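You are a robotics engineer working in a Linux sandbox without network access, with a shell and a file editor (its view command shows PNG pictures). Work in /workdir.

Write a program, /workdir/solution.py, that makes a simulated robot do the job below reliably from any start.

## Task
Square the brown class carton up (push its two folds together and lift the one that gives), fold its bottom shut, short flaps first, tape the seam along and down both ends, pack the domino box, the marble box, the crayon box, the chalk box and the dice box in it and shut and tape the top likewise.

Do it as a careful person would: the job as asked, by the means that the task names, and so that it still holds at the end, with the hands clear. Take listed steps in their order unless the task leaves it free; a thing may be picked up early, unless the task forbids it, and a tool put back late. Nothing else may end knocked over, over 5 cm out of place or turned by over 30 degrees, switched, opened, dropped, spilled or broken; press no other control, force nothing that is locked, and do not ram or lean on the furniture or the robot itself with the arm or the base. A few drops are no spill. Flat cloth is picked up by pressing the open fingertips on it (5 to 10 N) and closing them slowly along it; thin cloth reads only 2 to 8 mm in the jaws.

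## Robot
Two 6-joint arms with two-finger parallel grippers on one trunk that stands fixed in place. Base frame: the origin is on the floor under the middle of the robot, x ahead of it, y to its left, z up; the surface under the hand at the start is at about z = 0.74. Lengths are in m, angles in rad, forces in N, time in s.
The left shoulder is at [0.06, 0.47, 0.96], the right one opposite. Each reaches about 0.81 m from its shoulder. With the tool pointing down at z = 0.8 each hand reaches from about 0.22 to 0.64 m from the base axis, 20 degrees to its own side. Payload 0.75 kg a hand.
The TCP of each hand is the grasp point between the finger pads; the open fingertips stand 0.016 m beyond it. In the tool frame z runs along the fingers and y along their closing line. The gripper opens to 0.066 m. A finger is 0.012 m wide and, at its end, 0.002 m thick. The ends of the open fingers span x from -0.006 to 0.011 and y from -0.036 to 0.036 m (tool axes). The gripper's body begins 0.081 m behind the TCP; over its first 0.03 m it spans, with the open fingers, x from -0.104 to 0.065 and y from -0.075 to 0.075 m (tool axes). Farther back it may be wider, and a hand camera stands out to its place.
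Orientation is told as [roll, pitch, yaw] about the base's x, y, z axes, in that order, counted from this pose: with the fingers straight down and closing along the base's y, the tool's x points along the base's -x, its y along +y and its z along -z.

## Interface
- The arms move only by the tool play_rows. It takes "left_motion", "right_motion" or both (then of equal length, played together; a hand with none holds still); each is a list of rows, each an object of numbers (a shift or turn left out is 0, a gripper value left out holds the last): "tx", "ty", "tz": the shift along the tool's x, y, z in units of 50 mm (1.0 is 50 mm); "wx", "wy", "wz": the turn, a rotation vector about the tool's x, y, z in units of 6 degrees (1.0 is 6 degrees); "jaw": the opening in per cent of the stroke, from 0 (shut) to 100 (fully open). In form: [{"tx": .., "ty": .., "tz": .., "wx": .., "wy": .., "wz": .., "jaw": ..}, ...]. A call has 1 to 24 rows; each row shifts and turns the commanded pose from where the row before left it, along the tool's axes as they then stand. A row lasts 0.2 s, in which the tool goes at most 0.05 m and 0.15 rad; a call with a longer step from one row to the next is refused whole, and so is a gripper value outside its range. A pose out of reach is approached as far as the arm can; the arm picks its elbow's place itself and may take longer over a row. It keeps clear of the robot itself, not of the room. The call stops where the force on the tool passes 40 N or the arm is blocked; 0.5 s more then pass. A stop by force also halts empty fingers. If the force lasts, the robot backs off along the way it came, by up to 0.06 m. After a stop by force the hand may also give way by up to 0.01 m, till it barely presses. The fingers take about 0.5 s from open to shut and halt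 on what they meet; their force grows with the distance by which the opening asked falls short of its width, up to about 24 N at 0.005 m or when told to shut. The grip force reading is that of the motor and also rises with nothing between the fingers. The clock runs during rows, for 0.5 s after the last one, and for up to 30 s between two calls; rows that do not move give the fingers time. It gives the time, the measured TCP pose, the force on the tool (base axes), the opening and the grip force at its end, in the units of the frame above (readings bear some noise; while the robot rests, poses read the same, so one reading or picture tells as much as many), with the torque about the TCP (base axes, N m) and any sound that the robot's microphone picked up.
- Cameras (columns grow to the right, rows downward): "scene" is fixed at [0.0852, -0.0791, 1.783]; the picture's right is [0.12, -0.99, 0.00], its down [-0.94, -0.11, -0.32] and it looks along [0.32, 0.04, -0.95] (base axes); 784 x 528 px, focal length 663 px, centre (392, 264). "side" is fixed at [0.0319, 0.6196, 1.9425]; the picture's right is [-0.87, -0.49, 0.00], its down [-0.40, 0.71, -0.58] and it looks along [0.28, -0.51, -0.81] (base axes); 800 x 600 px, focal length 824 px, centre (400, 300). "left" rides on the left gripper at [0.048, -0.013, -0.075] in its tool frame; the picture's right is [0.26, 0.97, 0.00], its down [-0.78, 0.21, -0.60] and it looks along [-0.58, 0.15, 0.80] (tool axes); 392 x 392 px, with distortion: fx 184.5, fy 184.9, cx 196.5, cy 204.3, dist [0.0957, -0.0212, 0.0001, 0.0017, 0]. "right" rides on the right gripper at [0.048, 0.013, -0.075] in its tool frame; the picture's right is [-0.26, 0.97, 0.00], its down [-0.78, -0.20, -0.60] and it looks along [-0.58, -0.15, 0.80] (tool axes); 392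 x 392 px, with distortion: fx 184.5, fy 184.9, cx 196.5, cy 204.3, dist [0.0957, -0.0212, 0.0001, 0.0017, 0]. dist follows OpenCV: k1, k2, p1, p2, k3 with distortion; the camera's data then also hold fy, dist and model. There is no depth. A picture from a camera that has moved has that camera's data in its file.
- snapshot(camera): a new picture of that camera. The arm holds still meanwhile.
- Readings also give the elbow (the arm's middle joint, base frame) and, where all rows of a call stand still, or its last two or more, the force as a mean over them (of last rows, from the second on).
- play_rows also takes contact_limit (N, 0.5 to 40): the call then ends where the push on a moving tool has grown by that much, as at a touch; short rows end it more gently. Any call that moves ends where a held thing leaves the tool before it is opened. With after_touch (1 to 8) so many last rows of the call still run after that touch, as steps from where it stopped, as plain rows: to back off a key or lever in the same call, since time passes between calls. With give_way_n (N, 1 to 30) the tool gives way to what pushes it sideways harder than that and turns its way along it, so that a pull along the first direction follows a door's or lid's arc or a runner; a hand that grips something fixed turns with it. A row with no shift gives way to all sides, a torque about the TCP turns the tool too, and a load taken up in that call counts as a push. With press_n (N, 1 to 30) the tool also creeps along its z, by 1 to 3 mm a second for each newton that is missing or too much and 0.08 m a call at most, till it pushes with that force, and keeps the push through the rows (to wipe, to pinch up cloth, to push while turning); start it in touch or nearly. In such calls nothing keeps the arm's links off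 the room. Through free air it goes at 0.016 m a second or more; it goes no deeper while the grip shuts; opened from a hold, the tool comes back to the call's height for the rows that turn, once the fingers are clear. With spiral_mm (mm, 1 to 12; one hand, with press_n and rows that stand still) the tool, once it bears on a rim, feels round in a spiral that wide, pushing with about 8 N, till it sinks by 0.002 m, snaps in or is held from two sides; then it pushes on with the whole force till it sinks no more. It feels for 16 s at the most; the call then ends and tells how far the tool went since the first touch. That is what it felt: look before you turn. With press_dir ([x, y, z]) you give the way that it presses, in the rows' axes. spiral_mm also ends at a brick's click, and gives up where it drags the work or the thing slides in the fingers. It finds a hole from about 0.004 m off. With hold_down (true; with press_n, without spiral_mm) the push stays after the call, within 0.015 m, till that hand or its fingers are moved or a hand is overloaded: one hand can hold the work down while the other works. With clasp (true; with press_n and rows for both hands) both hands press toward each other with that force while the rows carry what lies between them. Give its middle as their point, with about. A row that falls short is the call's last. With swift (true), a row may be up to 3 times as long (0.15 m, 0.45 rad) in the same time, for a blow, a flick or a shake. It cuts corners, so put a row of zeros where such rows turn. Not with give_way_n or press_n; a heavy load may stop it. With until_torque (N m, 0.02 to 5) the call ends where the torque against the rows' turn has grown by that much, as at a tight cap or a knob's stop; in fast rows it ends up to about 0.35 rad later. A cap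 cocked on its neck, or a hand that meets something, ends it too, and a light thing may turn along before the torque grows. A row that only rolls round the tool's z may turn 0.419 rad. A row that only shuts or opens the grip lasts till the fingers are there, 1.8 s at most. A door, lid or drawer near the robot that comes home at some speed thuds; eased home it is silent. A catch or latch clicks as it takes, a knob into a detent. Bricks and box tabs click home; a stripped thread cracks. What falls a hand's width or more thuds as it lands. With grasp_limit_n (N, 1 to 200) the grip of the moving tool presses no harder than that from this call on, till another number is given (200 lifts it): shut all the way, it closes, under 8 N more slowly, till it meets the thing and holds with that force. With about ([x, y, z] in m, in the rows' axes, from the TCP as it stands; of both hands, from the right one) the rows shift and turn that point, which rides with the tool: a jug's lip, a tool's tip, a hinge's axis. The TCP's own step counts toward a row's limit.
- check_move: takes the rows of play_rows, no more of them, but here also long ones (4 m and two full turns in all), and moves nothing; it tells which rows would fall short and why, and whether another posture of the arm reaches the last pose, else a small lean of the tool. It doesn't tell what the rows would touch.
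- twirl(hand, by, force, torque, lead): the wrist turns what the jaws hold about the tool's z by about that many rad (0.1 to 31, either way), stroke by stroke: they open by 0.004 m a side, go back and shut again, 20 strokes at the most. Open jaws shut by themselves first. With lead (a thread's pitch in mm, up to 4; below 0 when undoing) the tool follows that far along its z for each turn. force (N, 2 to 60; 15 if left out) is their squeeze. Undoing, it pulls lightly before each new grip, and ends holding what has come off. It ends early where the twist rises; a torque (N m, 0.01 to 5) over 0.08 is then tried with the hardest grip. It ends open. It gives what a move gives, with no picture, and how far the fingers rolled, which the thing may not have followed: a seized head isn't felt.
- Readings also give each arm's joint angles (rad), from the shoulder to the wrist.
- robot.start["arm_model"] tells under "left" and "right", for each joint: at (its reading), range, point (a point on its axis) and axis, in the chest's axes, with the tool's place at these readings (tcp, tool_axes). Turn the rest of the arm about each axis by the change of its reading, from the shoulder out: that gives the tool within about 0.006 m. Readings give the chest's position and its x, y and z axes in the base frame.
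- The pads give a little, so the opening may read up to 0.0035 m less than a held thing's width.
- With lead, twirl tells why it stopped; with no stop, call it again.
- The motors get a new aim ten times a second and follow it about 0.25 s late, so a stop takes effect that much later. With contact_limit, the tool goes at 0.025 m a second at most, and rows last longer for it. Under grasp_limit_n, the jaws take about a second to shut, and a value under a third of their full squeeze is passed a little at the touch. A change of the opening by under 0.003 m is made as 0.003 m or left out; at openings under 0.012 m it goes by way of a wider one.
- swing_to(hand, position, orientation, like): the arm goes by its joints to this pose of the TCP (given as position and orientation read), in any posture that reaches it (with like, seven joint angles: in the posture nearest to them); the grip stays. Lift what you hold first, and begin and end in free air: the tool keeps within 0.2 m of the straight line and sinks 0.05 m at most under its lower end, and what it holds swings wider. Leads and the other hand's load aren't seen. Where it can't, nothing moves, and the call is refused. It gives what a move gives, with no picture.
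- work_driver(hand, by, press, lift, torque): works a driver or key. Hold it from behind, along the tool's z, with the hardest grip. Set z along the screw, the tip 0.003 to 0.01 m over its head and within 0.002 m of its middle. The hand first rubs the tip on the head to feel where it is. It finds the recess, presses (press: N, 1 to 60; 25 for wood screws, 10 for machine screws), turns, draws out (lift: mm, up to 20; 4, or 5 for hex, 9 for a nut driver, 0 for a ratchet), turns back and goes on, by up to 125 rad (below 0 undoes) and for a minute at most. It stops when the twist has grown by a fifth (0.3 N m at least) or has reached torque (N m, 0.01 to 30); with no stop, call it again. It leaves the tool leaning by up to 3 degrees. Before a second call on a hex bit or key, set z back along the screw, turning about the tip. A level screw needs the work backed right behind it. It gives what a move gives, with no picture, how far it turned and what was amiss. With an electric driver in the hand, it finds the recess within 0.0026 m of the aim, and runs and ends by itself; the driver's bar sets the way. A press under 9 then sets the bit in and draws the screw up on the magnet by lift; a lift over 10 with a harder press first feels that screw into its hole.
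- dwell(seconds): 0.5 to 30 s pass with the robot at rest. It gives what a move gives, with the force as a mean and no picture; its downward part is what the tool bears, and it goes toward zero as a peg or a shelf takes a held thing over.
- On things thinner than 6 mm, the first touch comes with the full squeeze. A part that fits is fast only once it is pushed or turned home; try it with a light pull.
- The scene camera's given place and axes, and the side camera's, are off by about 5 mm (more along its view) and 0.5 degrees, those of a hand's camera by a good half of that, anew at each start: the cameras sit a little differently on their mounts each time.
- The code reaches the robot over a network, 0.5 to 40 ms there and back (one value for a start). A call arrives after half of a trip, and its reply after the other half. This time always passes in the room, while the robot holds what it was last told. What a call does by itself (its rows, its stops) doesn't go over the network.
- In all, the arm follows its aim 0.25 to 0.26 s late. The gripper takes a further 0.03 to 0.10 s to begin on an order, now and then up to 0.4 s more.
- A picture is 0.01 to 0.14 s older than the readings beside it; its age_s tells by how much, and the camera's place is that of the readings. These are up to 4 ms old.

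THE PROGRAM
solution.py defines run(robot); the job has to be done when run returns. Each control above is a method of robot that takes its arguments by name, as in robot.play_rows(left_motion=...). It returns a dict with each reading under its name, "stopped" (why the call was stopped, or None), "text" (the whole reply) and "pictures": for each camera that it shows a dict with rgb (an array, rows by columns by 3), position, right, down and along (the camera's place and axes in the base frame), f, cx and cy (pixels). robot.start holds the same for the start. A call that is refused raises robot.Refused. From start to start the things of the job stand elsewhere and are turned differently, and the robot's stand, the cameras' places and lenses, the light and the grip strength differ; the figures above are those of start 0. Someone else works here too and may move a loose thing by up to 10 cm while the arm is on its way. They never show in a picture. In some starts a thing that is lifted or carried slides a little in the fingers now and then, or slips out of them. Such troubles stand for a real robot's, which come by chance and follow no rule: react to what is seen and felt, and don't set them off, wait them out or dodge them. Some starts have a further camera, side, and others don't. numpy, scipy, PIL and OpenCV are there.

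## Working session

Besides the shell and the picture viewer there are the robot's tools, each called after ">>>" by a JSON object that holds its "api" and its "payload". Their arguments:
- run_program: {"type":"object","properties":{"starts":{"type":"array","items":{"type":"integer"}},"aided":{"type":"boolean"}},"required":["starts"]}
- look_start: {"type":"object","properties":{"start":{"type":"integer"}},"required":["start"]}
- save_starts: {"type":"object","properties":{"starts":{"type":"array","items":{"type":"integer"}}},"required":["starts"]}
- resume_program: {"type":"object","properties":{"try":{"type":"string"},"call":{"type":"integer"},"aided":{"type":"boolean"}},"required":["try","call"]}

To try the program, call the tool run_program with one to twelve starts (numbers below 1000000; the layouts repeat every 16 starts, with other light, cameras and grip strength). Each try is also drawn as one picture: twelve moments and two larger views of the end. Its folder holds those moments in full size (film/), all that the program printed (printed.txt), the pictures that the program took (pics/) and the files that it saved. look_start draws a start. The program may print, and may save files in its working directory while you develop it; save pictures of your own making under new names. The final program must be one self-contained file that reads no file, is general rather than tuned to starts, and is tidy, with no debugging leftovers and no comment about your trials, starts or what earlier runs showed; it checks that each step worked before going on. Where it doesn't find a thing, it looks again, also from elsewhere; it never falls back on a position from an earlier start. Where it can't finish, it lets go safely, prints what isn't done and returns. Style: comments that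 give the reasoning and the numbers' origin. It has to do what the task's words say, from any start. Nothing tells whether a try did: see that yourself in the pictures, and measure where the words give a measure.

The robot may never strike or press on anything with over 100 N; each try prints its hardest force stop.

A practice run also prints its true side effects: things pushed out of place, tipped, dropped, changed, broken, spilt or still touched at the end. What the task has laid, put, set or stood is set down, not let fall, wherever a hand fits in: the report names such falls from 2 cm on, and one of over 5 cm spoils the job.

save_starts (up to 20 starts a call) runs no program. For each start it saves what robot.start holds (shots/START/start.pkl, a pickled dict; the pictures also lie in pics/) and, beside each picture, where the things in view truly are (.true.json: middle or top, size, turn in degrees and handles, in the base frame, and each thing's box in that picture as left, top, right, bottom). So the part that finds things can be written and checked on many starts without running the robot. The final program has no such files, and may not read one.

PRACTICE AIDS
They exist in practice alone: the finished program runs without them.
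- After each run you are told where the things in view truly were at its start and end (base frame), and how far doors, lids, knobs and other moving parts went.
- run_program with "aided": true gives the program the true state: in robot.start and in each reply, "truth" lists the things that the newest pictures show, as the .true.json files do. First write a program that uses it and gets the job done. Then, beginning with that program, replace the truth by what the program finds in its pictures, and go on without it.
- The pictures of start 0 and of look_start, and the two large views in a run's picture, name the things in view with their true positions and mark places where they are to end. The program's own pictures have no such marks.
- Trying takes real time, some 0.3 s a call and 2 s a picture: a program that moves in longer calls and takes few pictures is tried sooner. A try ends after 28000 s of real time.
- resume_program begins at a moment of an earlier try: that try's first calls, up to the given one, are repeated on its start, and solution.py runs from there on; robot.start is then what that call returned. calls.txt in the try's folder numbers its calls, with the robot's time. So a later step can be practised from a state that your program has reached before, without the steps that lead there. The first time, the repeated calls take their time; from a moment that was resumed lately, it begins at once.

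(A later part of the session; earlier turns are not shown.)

```bash
cd /workdir; ls; ls runs; cat dev/kin.py; cat dev/bot.py
```

```text
dev
pics
runs
shots
solution.py
start0
v
002_start2
003_start2
004_start0
005_start0
006_start0
007_start0
008_start0
009_start0
010_start0
011_start0
012_start0
013_start0
014_start0
015_start0
016_start0
017_start0
import numpy as np
from scipy.spatial.transform import Rotation as Rot
R0=np.diag([-1.,1,-1])
X,Y,Z=np.eye(3)
SH={'left':np.array([0.06,0.47,0.96]),'right':np.array([0.06,-0.47,0.96])}
SG={'left':-1.,'right':1.}
LO=np.array([-3.054,-1.815,0.035,-3.054,-1.8326,-3.054]); HI=np.array([3.054,1.2217,3.1067,3.054,2.199,3.054])
UP=np.hypot(0.06,0.3); OFF=np.arctan2(0.06,0.3); FORE=0.3; HAND=0.2
def unit(v):
    v=np.asarray(v,float); return v/np.linalg.norm(v)
def rot(axis,a): return Rot.from_rotvec(unit(axis)*a).as_matrix()
def Rx(a): c,s=np.cos(a),np.sin(a); return np.array([[1,0,0],[0,c,-s],[0,s,c]])
def Ry(a): c,s=np.cos(a),np.sin(a); return np.array([[c,0,s],[0,1,0],[-s,0,c]])
def Rz(a): c,s=np.cos(a),np.sin(a); return np.array([[c,-s,0],[s,c,0],[0,0,1]])
T0=np.array([[0,0,1.],[0,1,0],[-1,0,0]])
def fk(h,q,full=False):
    s=SG[h]; A=Rz(s*q[0])@Ry(q[1]); e=SH[h]+A@np.array([0.06,0,0.3])
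    B=A@Ry(q[2]-np.pi/2); w=e+B[:,0]*FORE
    C=B@Rx(s*q[3]); D=C@Ry(q[4]); R=D@Rx(s*q[5])@T0
    p=w+R[:,2]*HAND
    if full: return p,R,e,w,[(SH[h],s*Z),(SH[h],A[:,1]),(e,A[:,1]),(w,s*B[:,0]),(w,C[:,1]),(w,s*R[:,2])]
    return p,R
def jac(h,q):
    p,R,e,w,ax=fk(h,q,True)
    return np.array([np.r_[np.cross(a,p-o),a] for o,a in ax]).T
def wrap(a): return (a+np.pi)%(2*np.pi)-np.pi
def ik_all(h,p,R):
    s=SG[h]; d=p-R[:,2]*HAND-SH[h]; r=np.hypot(d[0],d[1]); L=np.linalg.norm(d)
    if L>UP+FORE-1e-4 or L<0.05: return []
    yaw=np.arctan2(d[1],d[0]); a=np.arccos((UP**2+L*L-FORE**2)/(2*UP*L)); g=np.arccos((UP**2+FORE**2-L*L)/(2*UP*FORE))
    q1=np.arctan2(r,d[2])-a-OFF; q2=np.pi-g+OFF
    B=Rz(yaw)@Ry(q1+q2-np.pi/2); M=B.T@R@T0.T
    out=[]
    for k in (1,-1):
        b=k*np.arccos(np.clip(M[0,0],-1,1))
        if abs(b)<1e-6: f=0; t=np.arctan2(M[2,1],M[1,1])
        else: f=np.arctan2(k*M[1,0],-k*M[2,0]); t=np.arctan2(k*M[0,1],k*M[0,2])
        out.append(np.array([s*yaw,q1,q2,s*f,b,s*t]))
    return out
def margin(q): return min((q-LO).min(),(HI-q).min())
def ik(h,p,R,near=None):
    S=[q for q in ik_all(h,p,R) if margin(q)>0]
    if not S: return None
    if near is None: return min(S,key=lambda q:abs(q[3]))
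    return min(S,key=lambda q:np.abs(q-near).sum())
def frame(z,y=None,x=None):
    z=unit(z)
    if y is not None:
        y=unit(y-z*(z@y)); return np.c_[np.cross(y,z),y,z]
    x=unit(x-z*(z@x)); return np.c_[x,np.cross(z,x),z]
import numpy as np, json, pickle, cv2, os
from kin import *
np.set_printoptions(precision=3,suppress=True,linewidth=170)
H=('left','right')
class Bot:
    def __init__(s,robot):
        s.robot=robot; s.r=robot.start; s.n=0; s.cmd={}; s.truth=robot.start.get('truth'); s.log=[]
        for h in H: s.cmd[h]=s.pose(h)
    def pose(s,h): return np.array(s.r[h+'_position']), Rot.from_euler('xyz',s.r[h+'_orientation']).as_matrix()@R0
    def p(s,h): return np.array(s.r[h+'_position'])
    def q(s,h): return np.array(s.r[h+'_joint angles'])[[0,1,3,4,5,6]]
    def F(s,h): return np.array(s.r.get(h+'_mean force',s.r[h+'_contact_force']))
    def call(s,name,**k):
        r=getattr(s.robot,name)(**k); s.n+=1
        if 'truth' in r: s.truth=r['truth']
        if 'time_s' in r: s.r=r
        for l in r['text'].split('\n'):
            if not l.startswith(('left_','right_','chest','time_s','taken','left joints allow','right joints allow','stops so far')): print('   !!',s.n,l[:260])
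        s.save()
        return r
    def save(s):
        os.makedirs('state',exist_ok=True)
        pickle.dump(dict(cmd=s.cmd,n=s.n,r={k:v for k,v in s.r.items() if k!='pictures'},extra=getattr(s,'extra',None)),open(f'state/{s.n}.pkl','wb'))
    def load(s,t,n):
        d=pickle.load(open(f'/workdir/runs/{t}/state/{n}.pkl','rb')); s.cmd=d['cmd']; s.n=n; s.extra=d['extra']
        if 'time_s' not in s.r: s.r=d['r']
    def snap(s,*cams):
        out=[s.call('snapshot',camera=c)['pictures'][c] for c in cams]
        return out[0] if len(out)==1 else out
    def thing(s,name):
        for t in s.truth or []:
            if t['name'].replace('brown class ','').replace('carton ','')==name: return t
    def angles(s):
        return ' '.join('%s=%g'%(''.join(w[0] for w in t['name'].split()[3:]),t['now']) for t in sorted(s.truth or [],key=lambda t:t['name']) if 'now' in t)
    def play(s,paths,jaw=None,**k):
        "paths: {hand:[(p,R),...]} one pose a row"
        n=max(len(v) for v in paths.values()); r=None
        for h,P in paths.items():
            q=s.q(h)
            for i,(p,R) in enumerate(P):
                S=ik_all(h,p,R)
                assert S,('out of reach',h,i,p)
                q1=min(S,key=lambda x:np.abs(wrap(x-q)).sum()); q1=q+wrap(q1-q)
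                assert margin(q1)>0,('limit',h,i,q1)
                q=q1
        for i0 in range(0,n,24):
            a={}; old=dict(s.cmd)
            for h,P in paths.items():
                P=P+[P[-1]]*(n-len(P)); rows=[]; p,R=s.cmd[h]
                for p1,R1 in P[i0:i0+24]:
                    t=R.T@(p1-p)/0.05; w=Rot.from_matrix(R.T@R1).as_rotvec()/np.radians(6)
                    rows.append(dict(zip(('tx','ty','tz','wx','wy','wz'),map(float,np.r_[t,w])))); p,R=p1,R1
                if jaw and h in jaw: rows[0]['jaw']=jaw[h]
                a[h+'_motion']=rows; s.cmd[h]=(p,R)
            r=s.call('play_rows',**a,**k)
            if r['stopped']:
                for h in (H if 'force on the tool' in r['stopped'] else paths): s.cmd[h]=s.pose(h)
                s.save()
                break
        return r
    def line(s,a,b,step=0.035,ang=0.12,n=None):
        w=Rot.from_matrix(a[1].T@b[1]).as_rotvec()
        n=n or int(max(1,np.ceil(np.linalg.norm(b[0]-a[0])/step),np.ceil(np.linalg.norm(w)/ang)))
        return [(a[0]+(b[0]-a[0])*i/n,a[1]@Rot.from_rotvec(w*i/n).as_matrix()) for i in range(1,n+1)]
    def go(s,h,p=None,R=None,jaw=None,step=0.035,ang=0.12,**k):
        a=s.cmd[h]; b=(a[0] if p is None else np.array(p,float),a[1] if R is None else R)
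        return s.play({h:s.line(a,b,step,ang)},None if jaw is None else {h:jaw},**k)
    def by(s,h,d,**k): return s.go(h,s.cmd[h][0]+np.array(d),**k)
    def jgo(s,h,p,R,jaw=None,near=None,step=0.035,**k):
        q0=ik(h,*s.cmd[h],s.q(h)); q1=ik(h,np.array(p,float),R,q0 if near is None else near)
        assert q1 is not None,('no ik',p)
        for n in range(1,200):
            P=[s.cmd[h]]+[fk(h,q0+(q1-q0)*i/n) for i in range(1,n+1)]
            if np.abs(q1-q0).max()/n<0.2 and all(np.linalg.norm(a[0]-b[0])<step and Rot.from_matrix(a[1].T@b[1]).magnitude()<0.13 for a,b in zip(P,P[1:])): break
        return s.play({h:P[1:]},None if jaw is None else {h:jaw},**k)
    def settle(s,h,p,R,n=2,tol=0.003):
        for i in range(n):
            pm,Rm=s.pose(h); e=np.array(p)-pm; dR=R@Rm.T
            if np.linalg.norm(e)<tol and Rot.from_matrix(dR).magnitude()<0.02: break
            s.go(h,s.cmd[h][0]+e,dR@s.cmd[h][1])
    def sync(s,h): s.cmd[h]=s.pose(h)
    def jaw(s,h,v,**k): return s.play({h:[s.cmd[h]]},{h:v},**k)
    def show(s,h,tag=''):
        p,R=s.pose(h); c=s.cmd[h]
        print(f'#{s.n} t={s.r["time_s"]} {tag} {h[0]} p',p,'err',((p-c[0])*1000).round(1),np.degrees(Rot.from_matrix(R@c[1].T).as_rotvec()).round(1),'F',s.F(h),'T',s.r[h+'_torque'],'w',s.r[h+'_grip_width'],s.r[h+'_finger_force'])
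    def rep(s,tag='',cam='side'):
        s.snap(cam); t=s.thing('back wall'); print(s.n,tag,s.angles(),t and t['centre'])
    def stand(s,cams=('scene','side')):
        "standing carton from truth: middle, u (left->right wall), d (front->back), theta"
        T={}
        for c in cams:
            s.snap(c); T.update({t['name'].replace('brown class carton ',''):t for t in s.truth})
        W={}
        for w in ('front','back','left','right'):
            for e in ('bottom','top'):
                t=T.get(f'{w} {e} flap')
                if t: W[w]=np.array(t['pivot'])*[1,1,0]
        if 'left' in W and 'right' in W: m=(W['left']+W['right'])/2
        else: m=(W['front']+W['back'])/2
        u=W['right']-m if 'right' in W else m-W['left']; d=W['back']-m if 'back' in W else m-W['front']
        s.truth=list(T.values())
        print(s.n,'m',m[:2],'L,W',round(2*np.linalg.norm(u),4),round(2*np.linalg.norm(d),4),'yaw',np.degrees(np.arctan2(u[1],u[0])).round(1),s.angles())
        return m,unit(u),unit(d),np.arccos(unit(u)@unit(d))
    def both(s,l,r,step=0.02,ang=0.1,**k):
        n=max(len(s.line(s.cmd['left'],l,step,ang)),len(s.line(s.cmd['right'],r,step,ang)))
        return s.play({'left':s.line(s.cmd['left'],l,n=n),'right':s.line(s.cmd['right'],r,n=n)},**k)
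```

```bash
cd /workdir; cat dev/cam.py dev/mont.py; cat solution.py; ls dev; ls runs/014_start0; cat shots/0/pics/*scene*.true.json | head -150
```

```text
import numpy as np, cv2, json
class Cam:
    def __init__(s,d):
        s.p=np.array(d['position'],float); A=np.array([d['right'],d['down'],d['along']],float); u,_,v=np.linalg.svd(A); s.R=u@v
        s.K=np.array([[d['f'],0,d['cx']],[0,d.get('fy',d['f']),d['cy']],[0,0,1.]]); s.D=np.array(d.get('dist',[0]*5),float); s.rgb=d.get('rgb')
    def px(s,P):
        P=np.asarray(P,float); c=(P.reshape(-1,3)-s.p)@s.R.T
        return cv2.projectPoints(c,np.zeros(3),np.zeros(3),s.K,s.D)[0].reshape(P.shape[:-1]+(2,))
    def ray(s,uv):
        uv=np.asarray(uv,float); n=cv2.undistortPoints(uv.reshape(-1,1,2),s.K,s.D).reshape(-1,2)
        return (np.c_[n,np.ones(len(n))]@s.R).reshape(uv.shape[:-1]+(3,))
    def at(s,uv,z):
        d=s.ray(uv); return s.p+d*((z-s.p[2])/d[...,2])[...,None]
def load(f):
    d=json.load(open(f[:-4]+'.json')); d['rgb']=cv2.imread(f)[:,:,::-1]; return Cam(d)
import sys,glob,cv2,numpy as np,os
# usage: mont.py run cols scale [filter...]  ; crop by env CROP=x0,y0,x1,y1
run=sorted(glob.glob('/workdir/runs/'+sys.argv[1]+'*'))[-1]; cols=int(sys.argv[2]); sc=float(sys.argv[3]); flt=sys.argv[4:]
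fs=[f for f in sorted(glob.glob(run+'/pics/*.png'),key=lambda f:int(os.path.basename(f).split('_')[0])) if not os.path.basename(f).startswith('000') and (not flt or any(x in os.path.basename(f) for x in flt))]
if os.environ.get('SL'): fs=eval('fs['+os.environ['SL']+']')
ims=[]
for f in fs:
    im=cv2.imread(f)
    if os.environ.get('CROP') and im.shape[0]>400:
        x0,y0,x1,y1=map(int,os.environ['CROP'].split(',')); im=im[y0:y1,x0:x1]
    im=cv2.resize(im,None,fx=sc,fy=sc,interpolation=cv2.INTER_CUBIC if sc>1 else cv2.INTER_AREA)
    g=float(os.environ.get('GAM',0.8)); im=(255*(im/255.)**g).astype(np.uint8)
    cv2.putText(im,os.path.basename(f)[:-4],(3,14),0,0.5,(0,255,255),1); ims.append(im)
h=max(i.shape[0] for i in ims); w=max(i.shape[1] for i in ims)
out=np.zeros((h*((len(ims)+cols-1)//cols),w*cols,3),np.uint8)
for k,i in enumerate(ims): out[k//cols*h:k//cols*h+i.shape[0],k%cols*w:k%cols*w+i.shape[1]]=i
cv2.imwrite('/workdir/v/m.png',out); print(run,len(ims),out.shape)
import sys; sys.path.insert(0,'/workdir/dev')
from bot import *
def run(robot):
    b=Bot(robot); b.load('014_start0',146)
    b.jaw('left',100); b.by('left',-b.cmd['left'][1][:,2]*0.09,jaw=100); b.by('left',Y*0.05+X*0.05)
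    m,u,d,th=b.stand()
    nn=u; out={'right':nn,'left':-nn}; hg={h:m+SG[h]*0.1215*u+Z*0.924 for h in H}
    R={'right':frame(-Z-0.45*nn,x=-nn),'left':frame(-Z+0.6*nn,x=-nn)}
    def fp(h,a,r=0.052):
        a=np.radians(a); e=Z*np.cos(a)-out[h]*np.sin(a); n=out[h]*np.cos(a)+Z*np.sin(a)
        return hg[h]+e*r+n*0.005-R[h][:,2]*0.016,R[h]
    b.by('right',nn*0.05+Z*0.02)
    for h in H: b.jgo(h,fp(h,-25)[0]+out[h]*0.02,R[h])
    def arc(a0,a1):
        b.play({h:[fp(h,a) for a in np.linspace(a0,a1,int(abs(a1-a0)/8)+2)] for h in H})
    def sh(t): b.rep(t); b.show('left'); b.show('right')
    b.both(fp('left',-20),fp('right',-20)); arc(-20,30); sh(30); arc(30,60); sh(60)
    b.play({h:[b.cmd[h]] for h in H},{h:50 for h in H}); arc(60,90); sh(90)
    arc(90,30); b.rep('back'); arc(30,90); arc(90,110); sh(110); arc(110,30); b.rep('back')
    arc(30,130); sh(130); arc(130,40); b.rep('back'); b.call('dwell',seconds=20); b.rep()
__pycache__
bot.py
cam.py
kin.py
mont.py
calls.txt
film
film.png
pics
printed.txt
solution.py
state
{"time_s": 0.0, "things": [{"name": "brown class carton", "centre": [0.387, -0.092, 0.742], "size": [0.24, 0.101, 0.004], "yaw": -76.0, "tilt": 0, "foot_top_z": [0.74, 0.743]}, {"name": "domino box", "centre": [0.543, 0.148, 0.767], "size": [0.115, 0.05, 0.036], "yaw": 0.0, "tilt": 0, "foot_top_z": [0.749, 0.785], "box": [267, 147, 311, 221]}, {"name": "brown class carton inside", "top": [0.344, -0.103, 0.828], "size": [0.228, 0.158], "yaw": -76.0}, {"name": "marble box", "centre": [0.41, 0.13, 0.768], "size": [0.075, 0.054, 0.038], "yaw": -7.0, "tilt": 0, "foot_top_z": [0.749, 0.787], "box": [263, 230, 311, 288]}, {"name": "crayon box", "centre": [0.422, 0.299, 0.763], "size": [0.095, 0.055, 0.028], "yaw": -5.0, "tilt": 0, "foot_top_z": [0.749, 0.777],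 "box": [159, 210, 208, 275]}, {"name": "chalk box", "centre": [0.549, 0.248, 0.762], "size": [0.088, 0.052, 0.026], "yaw": 2.0, "tilt": 0, "foot_top_z": [0.749, 0.775], "box": [212, 148, 253, 203]}, {"name": "dice box", "centre": [0.419, 0.213, 0.765], "size": [0.07, 0.044, 0.032], "yaw": -1.0, "tilt": 0, "foot_top_z": [0.749, 0.781], "box": [218, 224, 257, 274]}, {"name": "brown class carton left bottom flap", "centre": [0.292, -0.079, 0.749], "handles": [[0.264, -0.114, 0.75]], "moves": "turns", "axis": [0.24, -0.97, 0.03], "pivot": [0.334, -0.069, 0.749], "now": 0.0, "shut_open": [90.0, 0.0], "box": [353, 315, 463, 382]}, {"name": "brown class carton front bottom flap", "centre": [0.296, -0.114, 0.742], "handles": [[0.253, -0.085, 0.742]], "moves": "turns", "axis": [-0.24, 0.97, 0.0], "pivot": [0.338, -0.104, 0.742], "now": 0.0, "shut_open": [90.0, 0.0], "box": [359, 318, 507, 385]}, {"name": "brown class carton left wall", "centre": [0.379, -0.058, 0.749], "moves": "turns", "axis": [-0.97, -0.24, 0.0], "pivot": [0.399, -0.14, 0.75], "now": 2.0, "shut_open": [90.0, 0.0], "box": [344, 266, 457, 329]}, {"name": "goods board", "centre": [0.485, 0.211, 0.744], "size": [0.24, 0.26, 0.009], "yaw": -93.0, "tilt": 0, "foot_top_z": [0.74, 0.749], "box": [158, 138, 334, 302]}, {"name": "brown class carton back bottom flap", "centre": [0.337, -0.279, 0.752], "handles": [[0.312, -0.326, 0.752]], "moves": "turns", "axis": [0.24, -0.97, 0.0], "pivot": [0.379, -0.269, 0.752], "now": 0.0, "shut_open": [90.0, 0.0], "box": [459, 305, 602, 370]}, {"name": "brown class carton back wall", "centre": [0.428, -0.257, 0.752], "moves": "turns", "axis": [-0.97, -0.24, 0.0], "pivot": [0.457, -0.373, 0.75], "now": 178.0, "shut_open": [90.0, 0.0], "box": [453, 240, 600, 318]}, {"name": "brown class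 carton left top flap", "centre": [0.466, -0.036, 0.749], "handles": [[0.5, -0.028, 0.749]], "moves": "turns", "axis": [-0.24, 0.97, -0.03], "pivot": [0.424, -0.047, 0.749], "now": 0.0, "shut_open": [90.0, 0.0], "box": [342, 212, 445, 273]}, {"name": "brown class carton front top flap", "centre": [0.479, -0.07, 0.742], "handles": [[0.512, -0.061, 0.742]], "moves": "turns", "axis": [0.24, -0.97, 0.0], "pivot": [0.437, -0.08, 0.742], "now": 0.0, "shut_open": [90.0, 0.0], "box": [342, 212, 448, 251]}, {"name": "brown class carton back top flap", "centre": [0.519, -0.234, 0.752], "handles": [[0.553, -0.226, 0.752]], "moves": "turns", "axis": [-0.24, 0.97, 0.0], "pivot": [0.477, -0.245, 0.752], "now": 0.0, "shut_open": [90.0, 0.0], "box": [517, 193, 589, 244]}]}
```

View /workdir/start0/pics/000_side.png

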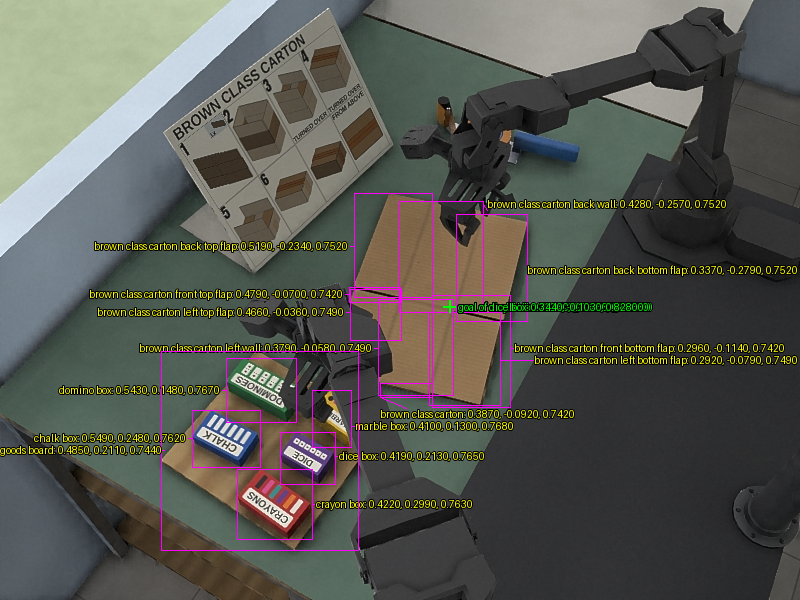

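```bash
cd /workdir; cat runs/014_start0/solution.py; cat runs/013_start0/solution.py; cat runs/011_start0/solution.py; cat runs/006_start0/solution.py; tail -20 runs/014_start0/printed.txt
```

```text
import sys; sys.path.insert(0,'/workdir/dev')
from bot import *
def run(robot):
    b=Bot(robot); b.load('013_start0',122); m,u,n,RL,RR=[b.extra[k] for k in ('m','u','n','RL','RR')]
    def poses(th):
        d=u*np.cos(th)+n*np.sin(th)
        return m-0.087*d-0.085*u+Z*0.985, m+0.087*d+0.08*u+Z*0.985
    b.call('dwell',seconds=30)
    for t in (120,100):
        pl,pr=poses(np.radians(t)); b.both((pl,RL),(pr,RR),step=0.01)
    b.jaw('right',100); b.rep()
    b.by('right',Z*0.08); b.by('left',Z*0.02); b.rep(); b.call('dwell',seconds=10); b.rep()
    b.by('left',-Z*0.02)
    m,u,d,th=b.stand(); n=np.cross(Z,u)
    b.extra=dict(m=m,u=u,d=d)
    # right short flap folded outward by a pinch
    hg=m+0.1215*u+Z*0.926; out=unit(np.cross(d,Z)); 
    def fp(a):
        e=Z*np.cos(a)-out*np.sin(a); return hg+e*0.06,frame(-e,x=-d)
    p,R=fp(0); b.jgo('right',p+Z*0.08,R); b.go('right',p); b.jaw('right',0)
    for a in (-20,-40):
        b.go('right',*fp(np.radians(a)),step=0.01); b.rep(a); b.show('right')
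    b.jaw('right',100); b.rep(); b.by('right',-b.cmd['right'][1][:,2]*0.06); b.rep()
import sys; sys.path.insert(0,'/workdir/dev')
from bot import *
def run(robot):
    b=Bot(robot); b.load('011_start0',97); h='right'
    b.by(h,-Z*0.115); b.jaw(h,0); b.by(h,Z*0.025)
    R=Rz(np.radians(65))@b.cmd[h][1]
    b.go(h,[0.39,-0.02,b.cmd[h][0][2]],R,step=0.02); b.by(h,-Z*0.027,step=0.01); b.jaw(h,100); b.by(h,Z*0.03); b.go(h,b.cmd[h][0]+Z*0.07-Y*0.01,Rx(0.45)@R)
    b.go(h,[0.35,-0.4,1.1],R0)
    m,u,d,th=b.stand(); n=np.cross(Z,u)
    def poses(th):
        d=u*np.cos(th)+n*np.sin(th)
        return m-0.087*d-0.085*u+Z*0.985, m+0.087*d+0.08*u+Z*0.985
    # the front wall is the one near the robot
    RL=frame(-Z*0.87+u*0.5,x=-u); RR=frame(-Z*0.97-u*0.25,x=u)
    pl,pr=poses(th)
    b.jgo('left',pl+Z*0.08,RL); b.jgo('right',pr+Z*0.08,RR)
    b.both((pl,RL),(pr,RR)); b.rep(); b.play({k:[b.cmd[k]] for k in H},{'left':0,'right':0}); b.show('left'); b.show('right')
    b.extra=dict(m=m,u=u,n=n,RL=RL,RR=RR)
    for t in (90,110,130,145,155,140,120,100,90):
        pl,pr=poses(np.radians(t)); b.both((pl,RL),(pr,RR),step=0.01); b.rep(t)
        if t in (90,155): b.show('left'); b.show('right')
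    b.play({k:[b.cmd[k]] for k in H},{'left':100,'right':100})
    b.both((pl+Z*0.1,RL),(pr+Z*0.1,RR)); b.stand()
import sys; sys.path.insert(0,'/workdir/dev')
from bot import *
def run(robot):
    b=Bot(robot); b.load('009_start0',70); b.sync('left')
    b.by('left',Y*0.25+Z*0.03)
    f=np.array([0.329,-0.148,0.943]); u=unit([0.208,-0.978,0]); a=np.cross(Z,u); h='right'
    R=frame(a,y=-Z)
    b.go(h,[0.35,-0.35,1.1])
    
    b.jgo(h,f-0.085*a+Z*0.13,R); b.go(h,f-0.085*a); b.show(h); b.snap('right'); 
    b.go(h,f+0.02*a,step=0.02); b.snap('right'); b.rep()
    b.jaw(h,0); b.show(h); b.rep()
    b.by(h,Z*0.03,step=0.01); b.rep()
    p0=b.cmd[h][0]; p1=np.array([0.47,-0.17,0.99])
    for k in (1,2,3,4):
        t=k/4; Rk=rot(u,-t*np.pi/2)@R
        b.go(h,p0+(p1-p0)*t+Z*0.07*np.sin(t*np.pi),Rk,step=0.02,ang=0.08); b.rep(); b.show(h)
    b.by(h,-Z*0.046,step=0.008); b.show(h); b.rep()
    b.jaw(h,100); b.rep()
    b.by(h,Z*0.12); b.rep('', 'scene')
import sys; sys.path.insert(0,'/workdir/dev')
from bot import *
def run(robot):
    b=Bot(robot); b.load('005_start0',25); c,u,a=[b.extra[k] for k in 'cua']
    c=c+0.005*u
    RR=b.cmd['right'][1]
    def tip(th,r=0.16): return c+(0.12+r*np.cos(th))*u+r*np.sin(th)*Z+0.008*u
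    def rep():
        b.show('left'); b.show('right'); b.snap('side'); print(b.angles())
    for th in (20,30,40):
        b.go('right',tip(np.radians(th))-0.016*RR[:,2]-0.015*u,step=0.01); rep()
    tl=np.radians(55); RL=frame(-Z*np.cos(tl)+u*np.sin(tl),x=-u)
    b.go('left',c-0.125*u+Z*0.012-RL[:,2]*0.016,RL); rep()
    for th in (55,70,85,95):
        b.go('right',tip(np.radians(th),0.15)-0.016*RR[:,2],step=0.01); rep()
127  bbf=0.1 btf=1.5 bw=89.1 fbf=-1.5 ftf=2.9 lbf=0 lw=90.9 rbf=0.1 rw=90.9 [0.465, -0.146, 0.877]
130  bbf=0.1 bw=91.4 fbf=-1.5 ftf=1.4 lbf=0 ltf=0 lw=88.6 rbf=0.1 rw=88.6 [0.461, -0.147, 0.879]
132  bbf=0.1 bw=91.4 fbf=-1.9 ftf=1.4 lbf=0 ltf=0 lw=88.6 rbf=0.1 rw=88.6 [0.461, -0.147, 0.879]
135 m [ 0.378 -0.153] L,W 0.2431 0.174 yaw -88.1 bbf=0.1 bw=91.4 fbf=-1 ftf=0.6 lbf=0 ltf=0 lw=88.6 rbf=0.1 rw=88.6
140 -20 bbf=0.1 bw=90.4 fbf=-1.3 ftf=-0.5 lbf=0 lw=89.6 rbf=-17.6 rtf=-0 rw=89.6 [0.466, -0.147, 0.876]
#140 t=175.4  r p [ 0.382 -0.293  0.981] err [-0.4  1.  -1.9] [-0.4  0.2  0.8] F [-0.1 -0.9  6.8] T [-0.32, -0.05, 0.17] w 0.003 24.2
142 -40 bbf=0.1 bw=91.6 fbf=-1.5 ftf=-1.3 lbf=0 lw=88.4 rbf=-36.1 rtf=-0 rw=88.4 [0.468, -0.15, 0.876]
#142 t=176.6  r p [ 0.381 -0.31   0.97 ] err [-1.3  2.3 -1.8] [-0.7 -0.2  0.2] F [-1.  -0.3  1.5] T [-0.35, 0.14, 0.16] w 0.003 23.9
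144  bbf=0.1 bw=94.3 fbf=-1.5 ftf=-1.2 lbf=0 lw=85.7 rbf=-14.2 rtf=-0 rw=85.7 [0.468, -0.158, 0.876]
146  bbf=0.1 fbf=-1.5 ftf=-1.1 lbf=0 ltf=0 lw=83.9 rbf=-14.4 rtf=-0 rw=83.9 None
```

```bash
cd /workdir; python -c "import mujoco" ; cat runs/017_start0/printed.txt; cat runs/016_start0/printed.txt;  cat runs/015_start0/printed.txt; CROP=250,120,650,480 python dev/mont.py 017 3 1.0 side
```

```text
151 m [ 0.381 -0.158] L,W 0.2442 0.1723 yaw -87.7 bbf=0.1 bw=96.1 fbf=-1.5 lbf=0 ltf=0 lw=83.9 rbf=-14.4 rtf=-0 rw=83.9
157 30 bbf=-1.3 bw=127.3 fbf=-1.1 lbf=4.9 ltf=0 lw=52.7 rbf=3.4 rtf=-0 rw=52.7 [0.444, -0.151, 0.876]
#157 t=191.6  l p [ 0.379 -0.045  0.993] err [2.1 4.9 7.7] [-0.4 -0.6  0.3] F [-3.4  4.2 -1.9] T [-0.05, -0.02, 0.0] w 0.0659 0.1
#157 t=191.6  r p [ 0.384 -0.267  0.982] err [-1.3 -2.5 -4.2] [-0.   0.7 -0.6] F [-1.6 -2.1  0.5] T [-0.06, 0.09, 0.01] w 0.0659 0.0
159 60 bbf=-1.4 btf=-0 bw=139.5 fbf=-1.6 lbf=4.1 lw=40.5 rbf=3.8 rtf=-0 rw=40.5 [0.439, -0.154, 0.876]
#159 t=193.1  l p [ 0.384 -0.063  0.98 ] err [ 6.9  7.8 11.7] [-0.5 -0.6  0.7] F [-1.4  5.9  3.1] T [0.06, 0.16, -0.11] w 0.0659 0.1
#159 t=193.1  r p [ 0.391 -0.251  0.968] err [ 6.1 -7.9 -0.5] [-0.1  0.1 -2. ] F [ 0.9 -3.5  1.8] T [-0.02, 0.09, -0.03] w 0.0655 0.0
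162 90 bbf=-1.4 btf=-0.5 bw=150.7 fbf=-1.3 lbf=2.9 lw=29.3 rbf=2.3 rtf=-0 rw=29.3 [0.461, -0.158, 0.876]
#162 t=195.6  l p [ 0.38  -0.079  0.961] err [ 2.3  1.  17.8] [-1.1 -1.   0.3] F [-1.1  1.7  4.8] T [0.01, 0.15, -0.11] w 0.0331 0.3
#162 t=195.6  r p [ 0.388 -0.236  0.943] err [ 3.5 -1.9 -0.3] [-0.  -0.  -0.9] F [ 0.5 -0.4  0.6] T [-0.07, 0.07, 0.02] w 0.0327 0.0
164 back bbf=-1.3 bw=128.8 fbf=-1.3 ftf=-0 lbf=1.5 lw=51.2 rbf=0.9 rtf=-0 rw=51.2 [0.458, -0.128, 0.877]
167 110 bbf=-1.3 bw=148.3 fbf=-1.1 lbf=1.5 ltf=0 lw=31.7 rbf=0.8 rtf=-0 rw=31.7 [0.468, -0.142, 0.876]
#167 t=201.7  l p [ 0.379 -0.08   0.939] err [ 1.3 -0.7 13.9] [-0.7 -1.   0. ] F [0.1 1.1 1.1] T [0.09, 0.04, -0.04] w 0.0329 0.1
#167 t=201.7  r p [ 0.389 -0.232  0.935] err [5.  3.4 9.6] [ 1.1 -1.1 -0.7] F [-0.7 -1.5 13.7] T [0.09, -0.07, -0.03] w 0.0323 0.0
169 back bbf=-1.1 bw=128.5 fbf=-1.1 ftf=-1.3 lbf=1.5 lw=51.5 rbf=0.7 rtf=-0 rw=51.5 [0.459, -0.127, 0.878]
171 130 bbf=-1.1 bw=148.9 fbf=-1.1 lbf=1.5 ltf=0 lw=31.1 rbf=0.7 rtf=-1.7 rw=31.1 [0.471, -0.139, 0.876]
#171 t=208.0  l p [ 0.381 -0.076  0.937] err [ 3.  -4.4 28.8] [-2.7 -1.3  0.8] F [ 0.9 -0.2 14.2] T [0.04, 0.22, -0.05] w 0.0329 0.0
#171 t=208.0  r p [ 0.391 -0.227  0.933] err [ 6.8 15.6 24.3] [ 3.1 -3.1  0.3] F [-3.8 -0.9 30.5] T [0.27, -0.44, -0.03] w 0.0319 0.1
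173 back bbf=-1.1 bw=134.7 fbf=-1.1 ftf=-1.4 lbf=1.4 lw=45.3 rbf=0.7 rtf=-1.4 rw=45.3 [0.462, -0.133, 0.899]
175  bbf=-1.1 bw=133.4 fbf=-1.1 ftf=-1.3 lbf=1.5 lw=46.6 rbf=0.6 rtf=-1.3 rw=46.6 [0.461, -0.13, 0.886]
151 m [ 0.381 -0.158] L,W 0.2442 0.1723 yaw -87.7 bbf=0.1 bw=96.1 fbf=-1.5 lbf=0 ltf=0 lw=83.9 rbf=-14.4 rtf=-0 rw=83.9
157 30 bbf=-2.4 bw=127.6 fbf=-1.5 lbf=5.2 ltf=0 lw=52.4 rbf=6.9 rtf=-0 rw=52.4 [0.442, -0.162, 0.876]
#157 t=192.1  l p [ 0.378 -0.045  0.994] err [2.3 4.6 8.9] [-0.5 -0.6  0.3] F [-2.8  4.8 -0.9] T [-0.1, -0.05, -0.01] w 0.0 18.0
#157 t=192.1  r p [ 0.384 -0.267  0.982] err [-2.5 -2.7 -4.6] [-0.2  0.6 -0.6] F [-1.7 -1.5 -0.6] T [0.01, 0.05, 0.05] w 0.0 18.6
159 60 bbf=-2.1 bw=143.9 fbf=-1.4 lbf=3.1 ltf=0 lw=36.1 rbf=4.3 rtf=-0 rw=36.1 [0.454, -0.168, 0.876]
#159 t=193.7  l p [ 0.378 -0.065  0.977] err [3.5 5.7 9.2] [-0.3 -0.5  0.2] F [-1.8  5.4  1.5] T [0.05, 0.05, 0.0] w 0.0 18.1
#159 t=193.7  r p [ 0.388 -0.246  0.966] err [-0.6 -2.4 -2.7] [-0.3  0.3 -0.5] F [-1.4 -2.2  1.4] T [-0.07, 0.04, 0.02] w 0.0 18.8
161 90 bbf=-1.5 btf=-0.5 bw=151.9 fbf=-1.3 lbf=2 lw=28.1 rbf=3 rtf=-0 rw=28.1 [0.463, -0.171, 0.876]
#161 t=195.2  l p [ 0.377 -0.077  0.956] err [ 3.3  3.  13.6] [-0.7 -0.9  0.3] F [-0.1  1.1  2.7] T [0.04, 0.02, -0.04] w 0.0 17.4
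#161 t=195.2  r p [ 0.391 -0.234  0.943] err [ 2.  -0.4 -0.2] [ 0.1 -0.2 -0.7] F [ 0.1 -1.6  0.6] T [-0.06, 0.07, 0.03] w 0.0 18.8
163 back bbf=-1.2 bw=130.8 fbf=-1.1 lbf=1.5 ltf=0 lw=49.2 rbf=2.3 rtf=-0 rw=49.2 [0.466, -0.133, 0.885]
166 110 bbf=-0.9 bw=150.9 fbf=-0.3 lbf=1.6 ltf=0 lw=29.1 rbf=2.3 rtf=-0 rw=29.1 [0.471, -0.163, 0.876]
#166 t=201.3  l p [ 0.377 -0.078  0.938] err [ 3.5  1.3 13.4] [-0.6 -1.   0.3] F [-0.2  0.4  1.4] T [0.06, 0.01, -0.02] w 0.0 17.5
#166 t=201.3  r p [ 0.394 -0.231  0.935] err [5.  4.4 9.9] [ 1.3 -1.3 -1. ] F [-1.1 -1.5 14.7] T [0.08, 0.09, 0.06] w 0.0 19.1
168 back bbf=-0.9 bw=131.3 fbf=-0.3 lbf=1.5 ltf=0 lw=48.7 rbf=2.1 rtf=-0 rw=48.7 [0.466, -0.133, 0.884]
170 130 bbf=-0.9 bw=150.9 fbf=-0.2 lbf=1.5 ltf=0 lw=29.1 rbf=2.1 rtf=-2.4 rw=29.1 [0.474, -0.159, 0.876]
#170 t=207.6  l p [ 0.379 -0.075  0.936] err [ 4.5 -3.3 27.7] [-2.4 -1.6  0.4] F [ 3.  -0.9 13.4] T [-0.01, -0.01, -0.02] w 0.0 18.0
#170 t=207.6  r p [ 0.396 -0.228  0.934] err [ 8.3 15.1 24.9] [ 3.2 -2.6 -1.2] F [-2.   0.4 31.2] T [0.34, 0.09, 0.0] w 0.0 19.0
172 back bbf=-0.9 bw=135.6 fbf=-0.2 lbf=1.4 ltf=0 lw=44.4 rbf=2 rtf=-1.3 rw=44.4 [0.467, -0.142, 0.884]
174  bbf=-0.9 bw=135.1 fbf=-0.1 lbf=1.4 ltf=0 lw=44.9 rbf=2 rtf=-1.3 rw=44.9 [0.466, -0.14, 0.883]
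148 m [ 0.381 -0.158] L,W 0.2442 0.1723 yaw -87.7 bbf=0.1 fbf=-1.5 ftf=-1.1 lbf=0 ltf=0 lw=83.9 rbf=-14.4 rtf=-0 rw=83.9
153 30 bbf=0.1 bw=78.1 fbf=-1.5 ftf=-0.8 lbf=0 lw=101.9 rbf=6.8 rtf=-0 rw=101.9 [0.463, -0.109, 0.877]
#153 t=186.4  r p [ 0.385 -0.262  0.99 ] err [-2.  -5.4 -4.7] [-0.4  0.5 -0.7] F [-1.5 -2.6  0.8] T [0.02, 0.04, 0.02] w 0.0 18.2
155 60 bbf=0.1 bw=68.4 fbf=-2.5 ftf=-1.3 lbf=0 lw=111.6 rbf=11.6 rtf=-0 rw=111.6 [0.454, -0.081, 0.876]
#155 t=188.0  r p [ 0.393 -0.242  0.973] err [ 4.2 -9.1 -1.9] [-0.6  0.  -1.3] F [-1.  -5.7  3.2] T [0.12, 0.13, 0.09] w 0.0 17.9
157 90 bbf=0.1 bw=62.3 fbf=-5.8 ftf=-2.2 lbf=0 lw=117.7 rbf=15.7 rtf=-0 rw=117.7 [0.448, -0.065, 0.876]
#157 t=189.6  r p [ 0.401 -0.232  0.951] err [11.5 -9.9  5.1] [-0.  -1.  -1.9] F [ 2.8 -4.1  5. ] T [0.28, 0.27, 0.07] w 0.0 18.2
159 back bbf=0.1 bw=71.2 fbf=-1.3 ftf=0.9 lbf=0 lw=108.8 rbf=4.4 rtf=-0 rw=108.8 [0.454, -0.092, 0.878]
162 110 bbf=0.1 bw=56.1 fbf=-5.1 ftf=0.2 lbf=0 lw=123.9 rbf=11.9 rtf=-0 rw=123.9 [0.436, -0.051, 0.876]
#162 t=195.2  r p [ 0.399 -0.23   0.933] err [ 9.4 -6.3  8.3] [ 0.4 -1.1 -0.9] F [ 4.  -5.1 17.8] T [0.22, 1.32, 0.47] w 0.0 17.9
164 back bbf=0.1 bw=70.6 fbf=-1 ftf=1.1 lbf=0 lw=109.4 rbf=4.2 rtf=-0 rw=109.4 [0.453, -0.092, 0.879]
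   !! 165 stopped in row 12 (right hand): the force on the tool passed its limit at 41 N (the readings are from after the stop); the commanded pose is now the measured one
166 130 bbf=0.1 bw=55.9 fbf=-7.3 ftf=-0.5 lbf=0 lw=124.1 rbf=15.4 rtf=-0 rw=124.1 [0.437, -0.051, 0.876]
#166 t=201.0  r p [ 0.4   -0.226  0.933] err [0. 0. 0.] [0. 0. 0.] F [ 1.5 -0.4  4.9] T [-0.02, 0.43, -0.04] w 0.0 0.1
168 back bbf=0.1 bw=64.3 fbf=-1.2 ftf=0.9 lbf=0 lw=115.7 rbf=4.9 rtf=-0 rw=115.7 [0.445, -0.079, 0.88]
170  bbf=0.1 bw=65.3 fbf=-1.2 ftf=0.9 lbf=0 lw=114.7 rbf=4.8 rtf=-0 rw=114.7 [0.447, -0.08, 0.88]
/workdir/runs/017_start0 11 (1440, 1200, 3)
```

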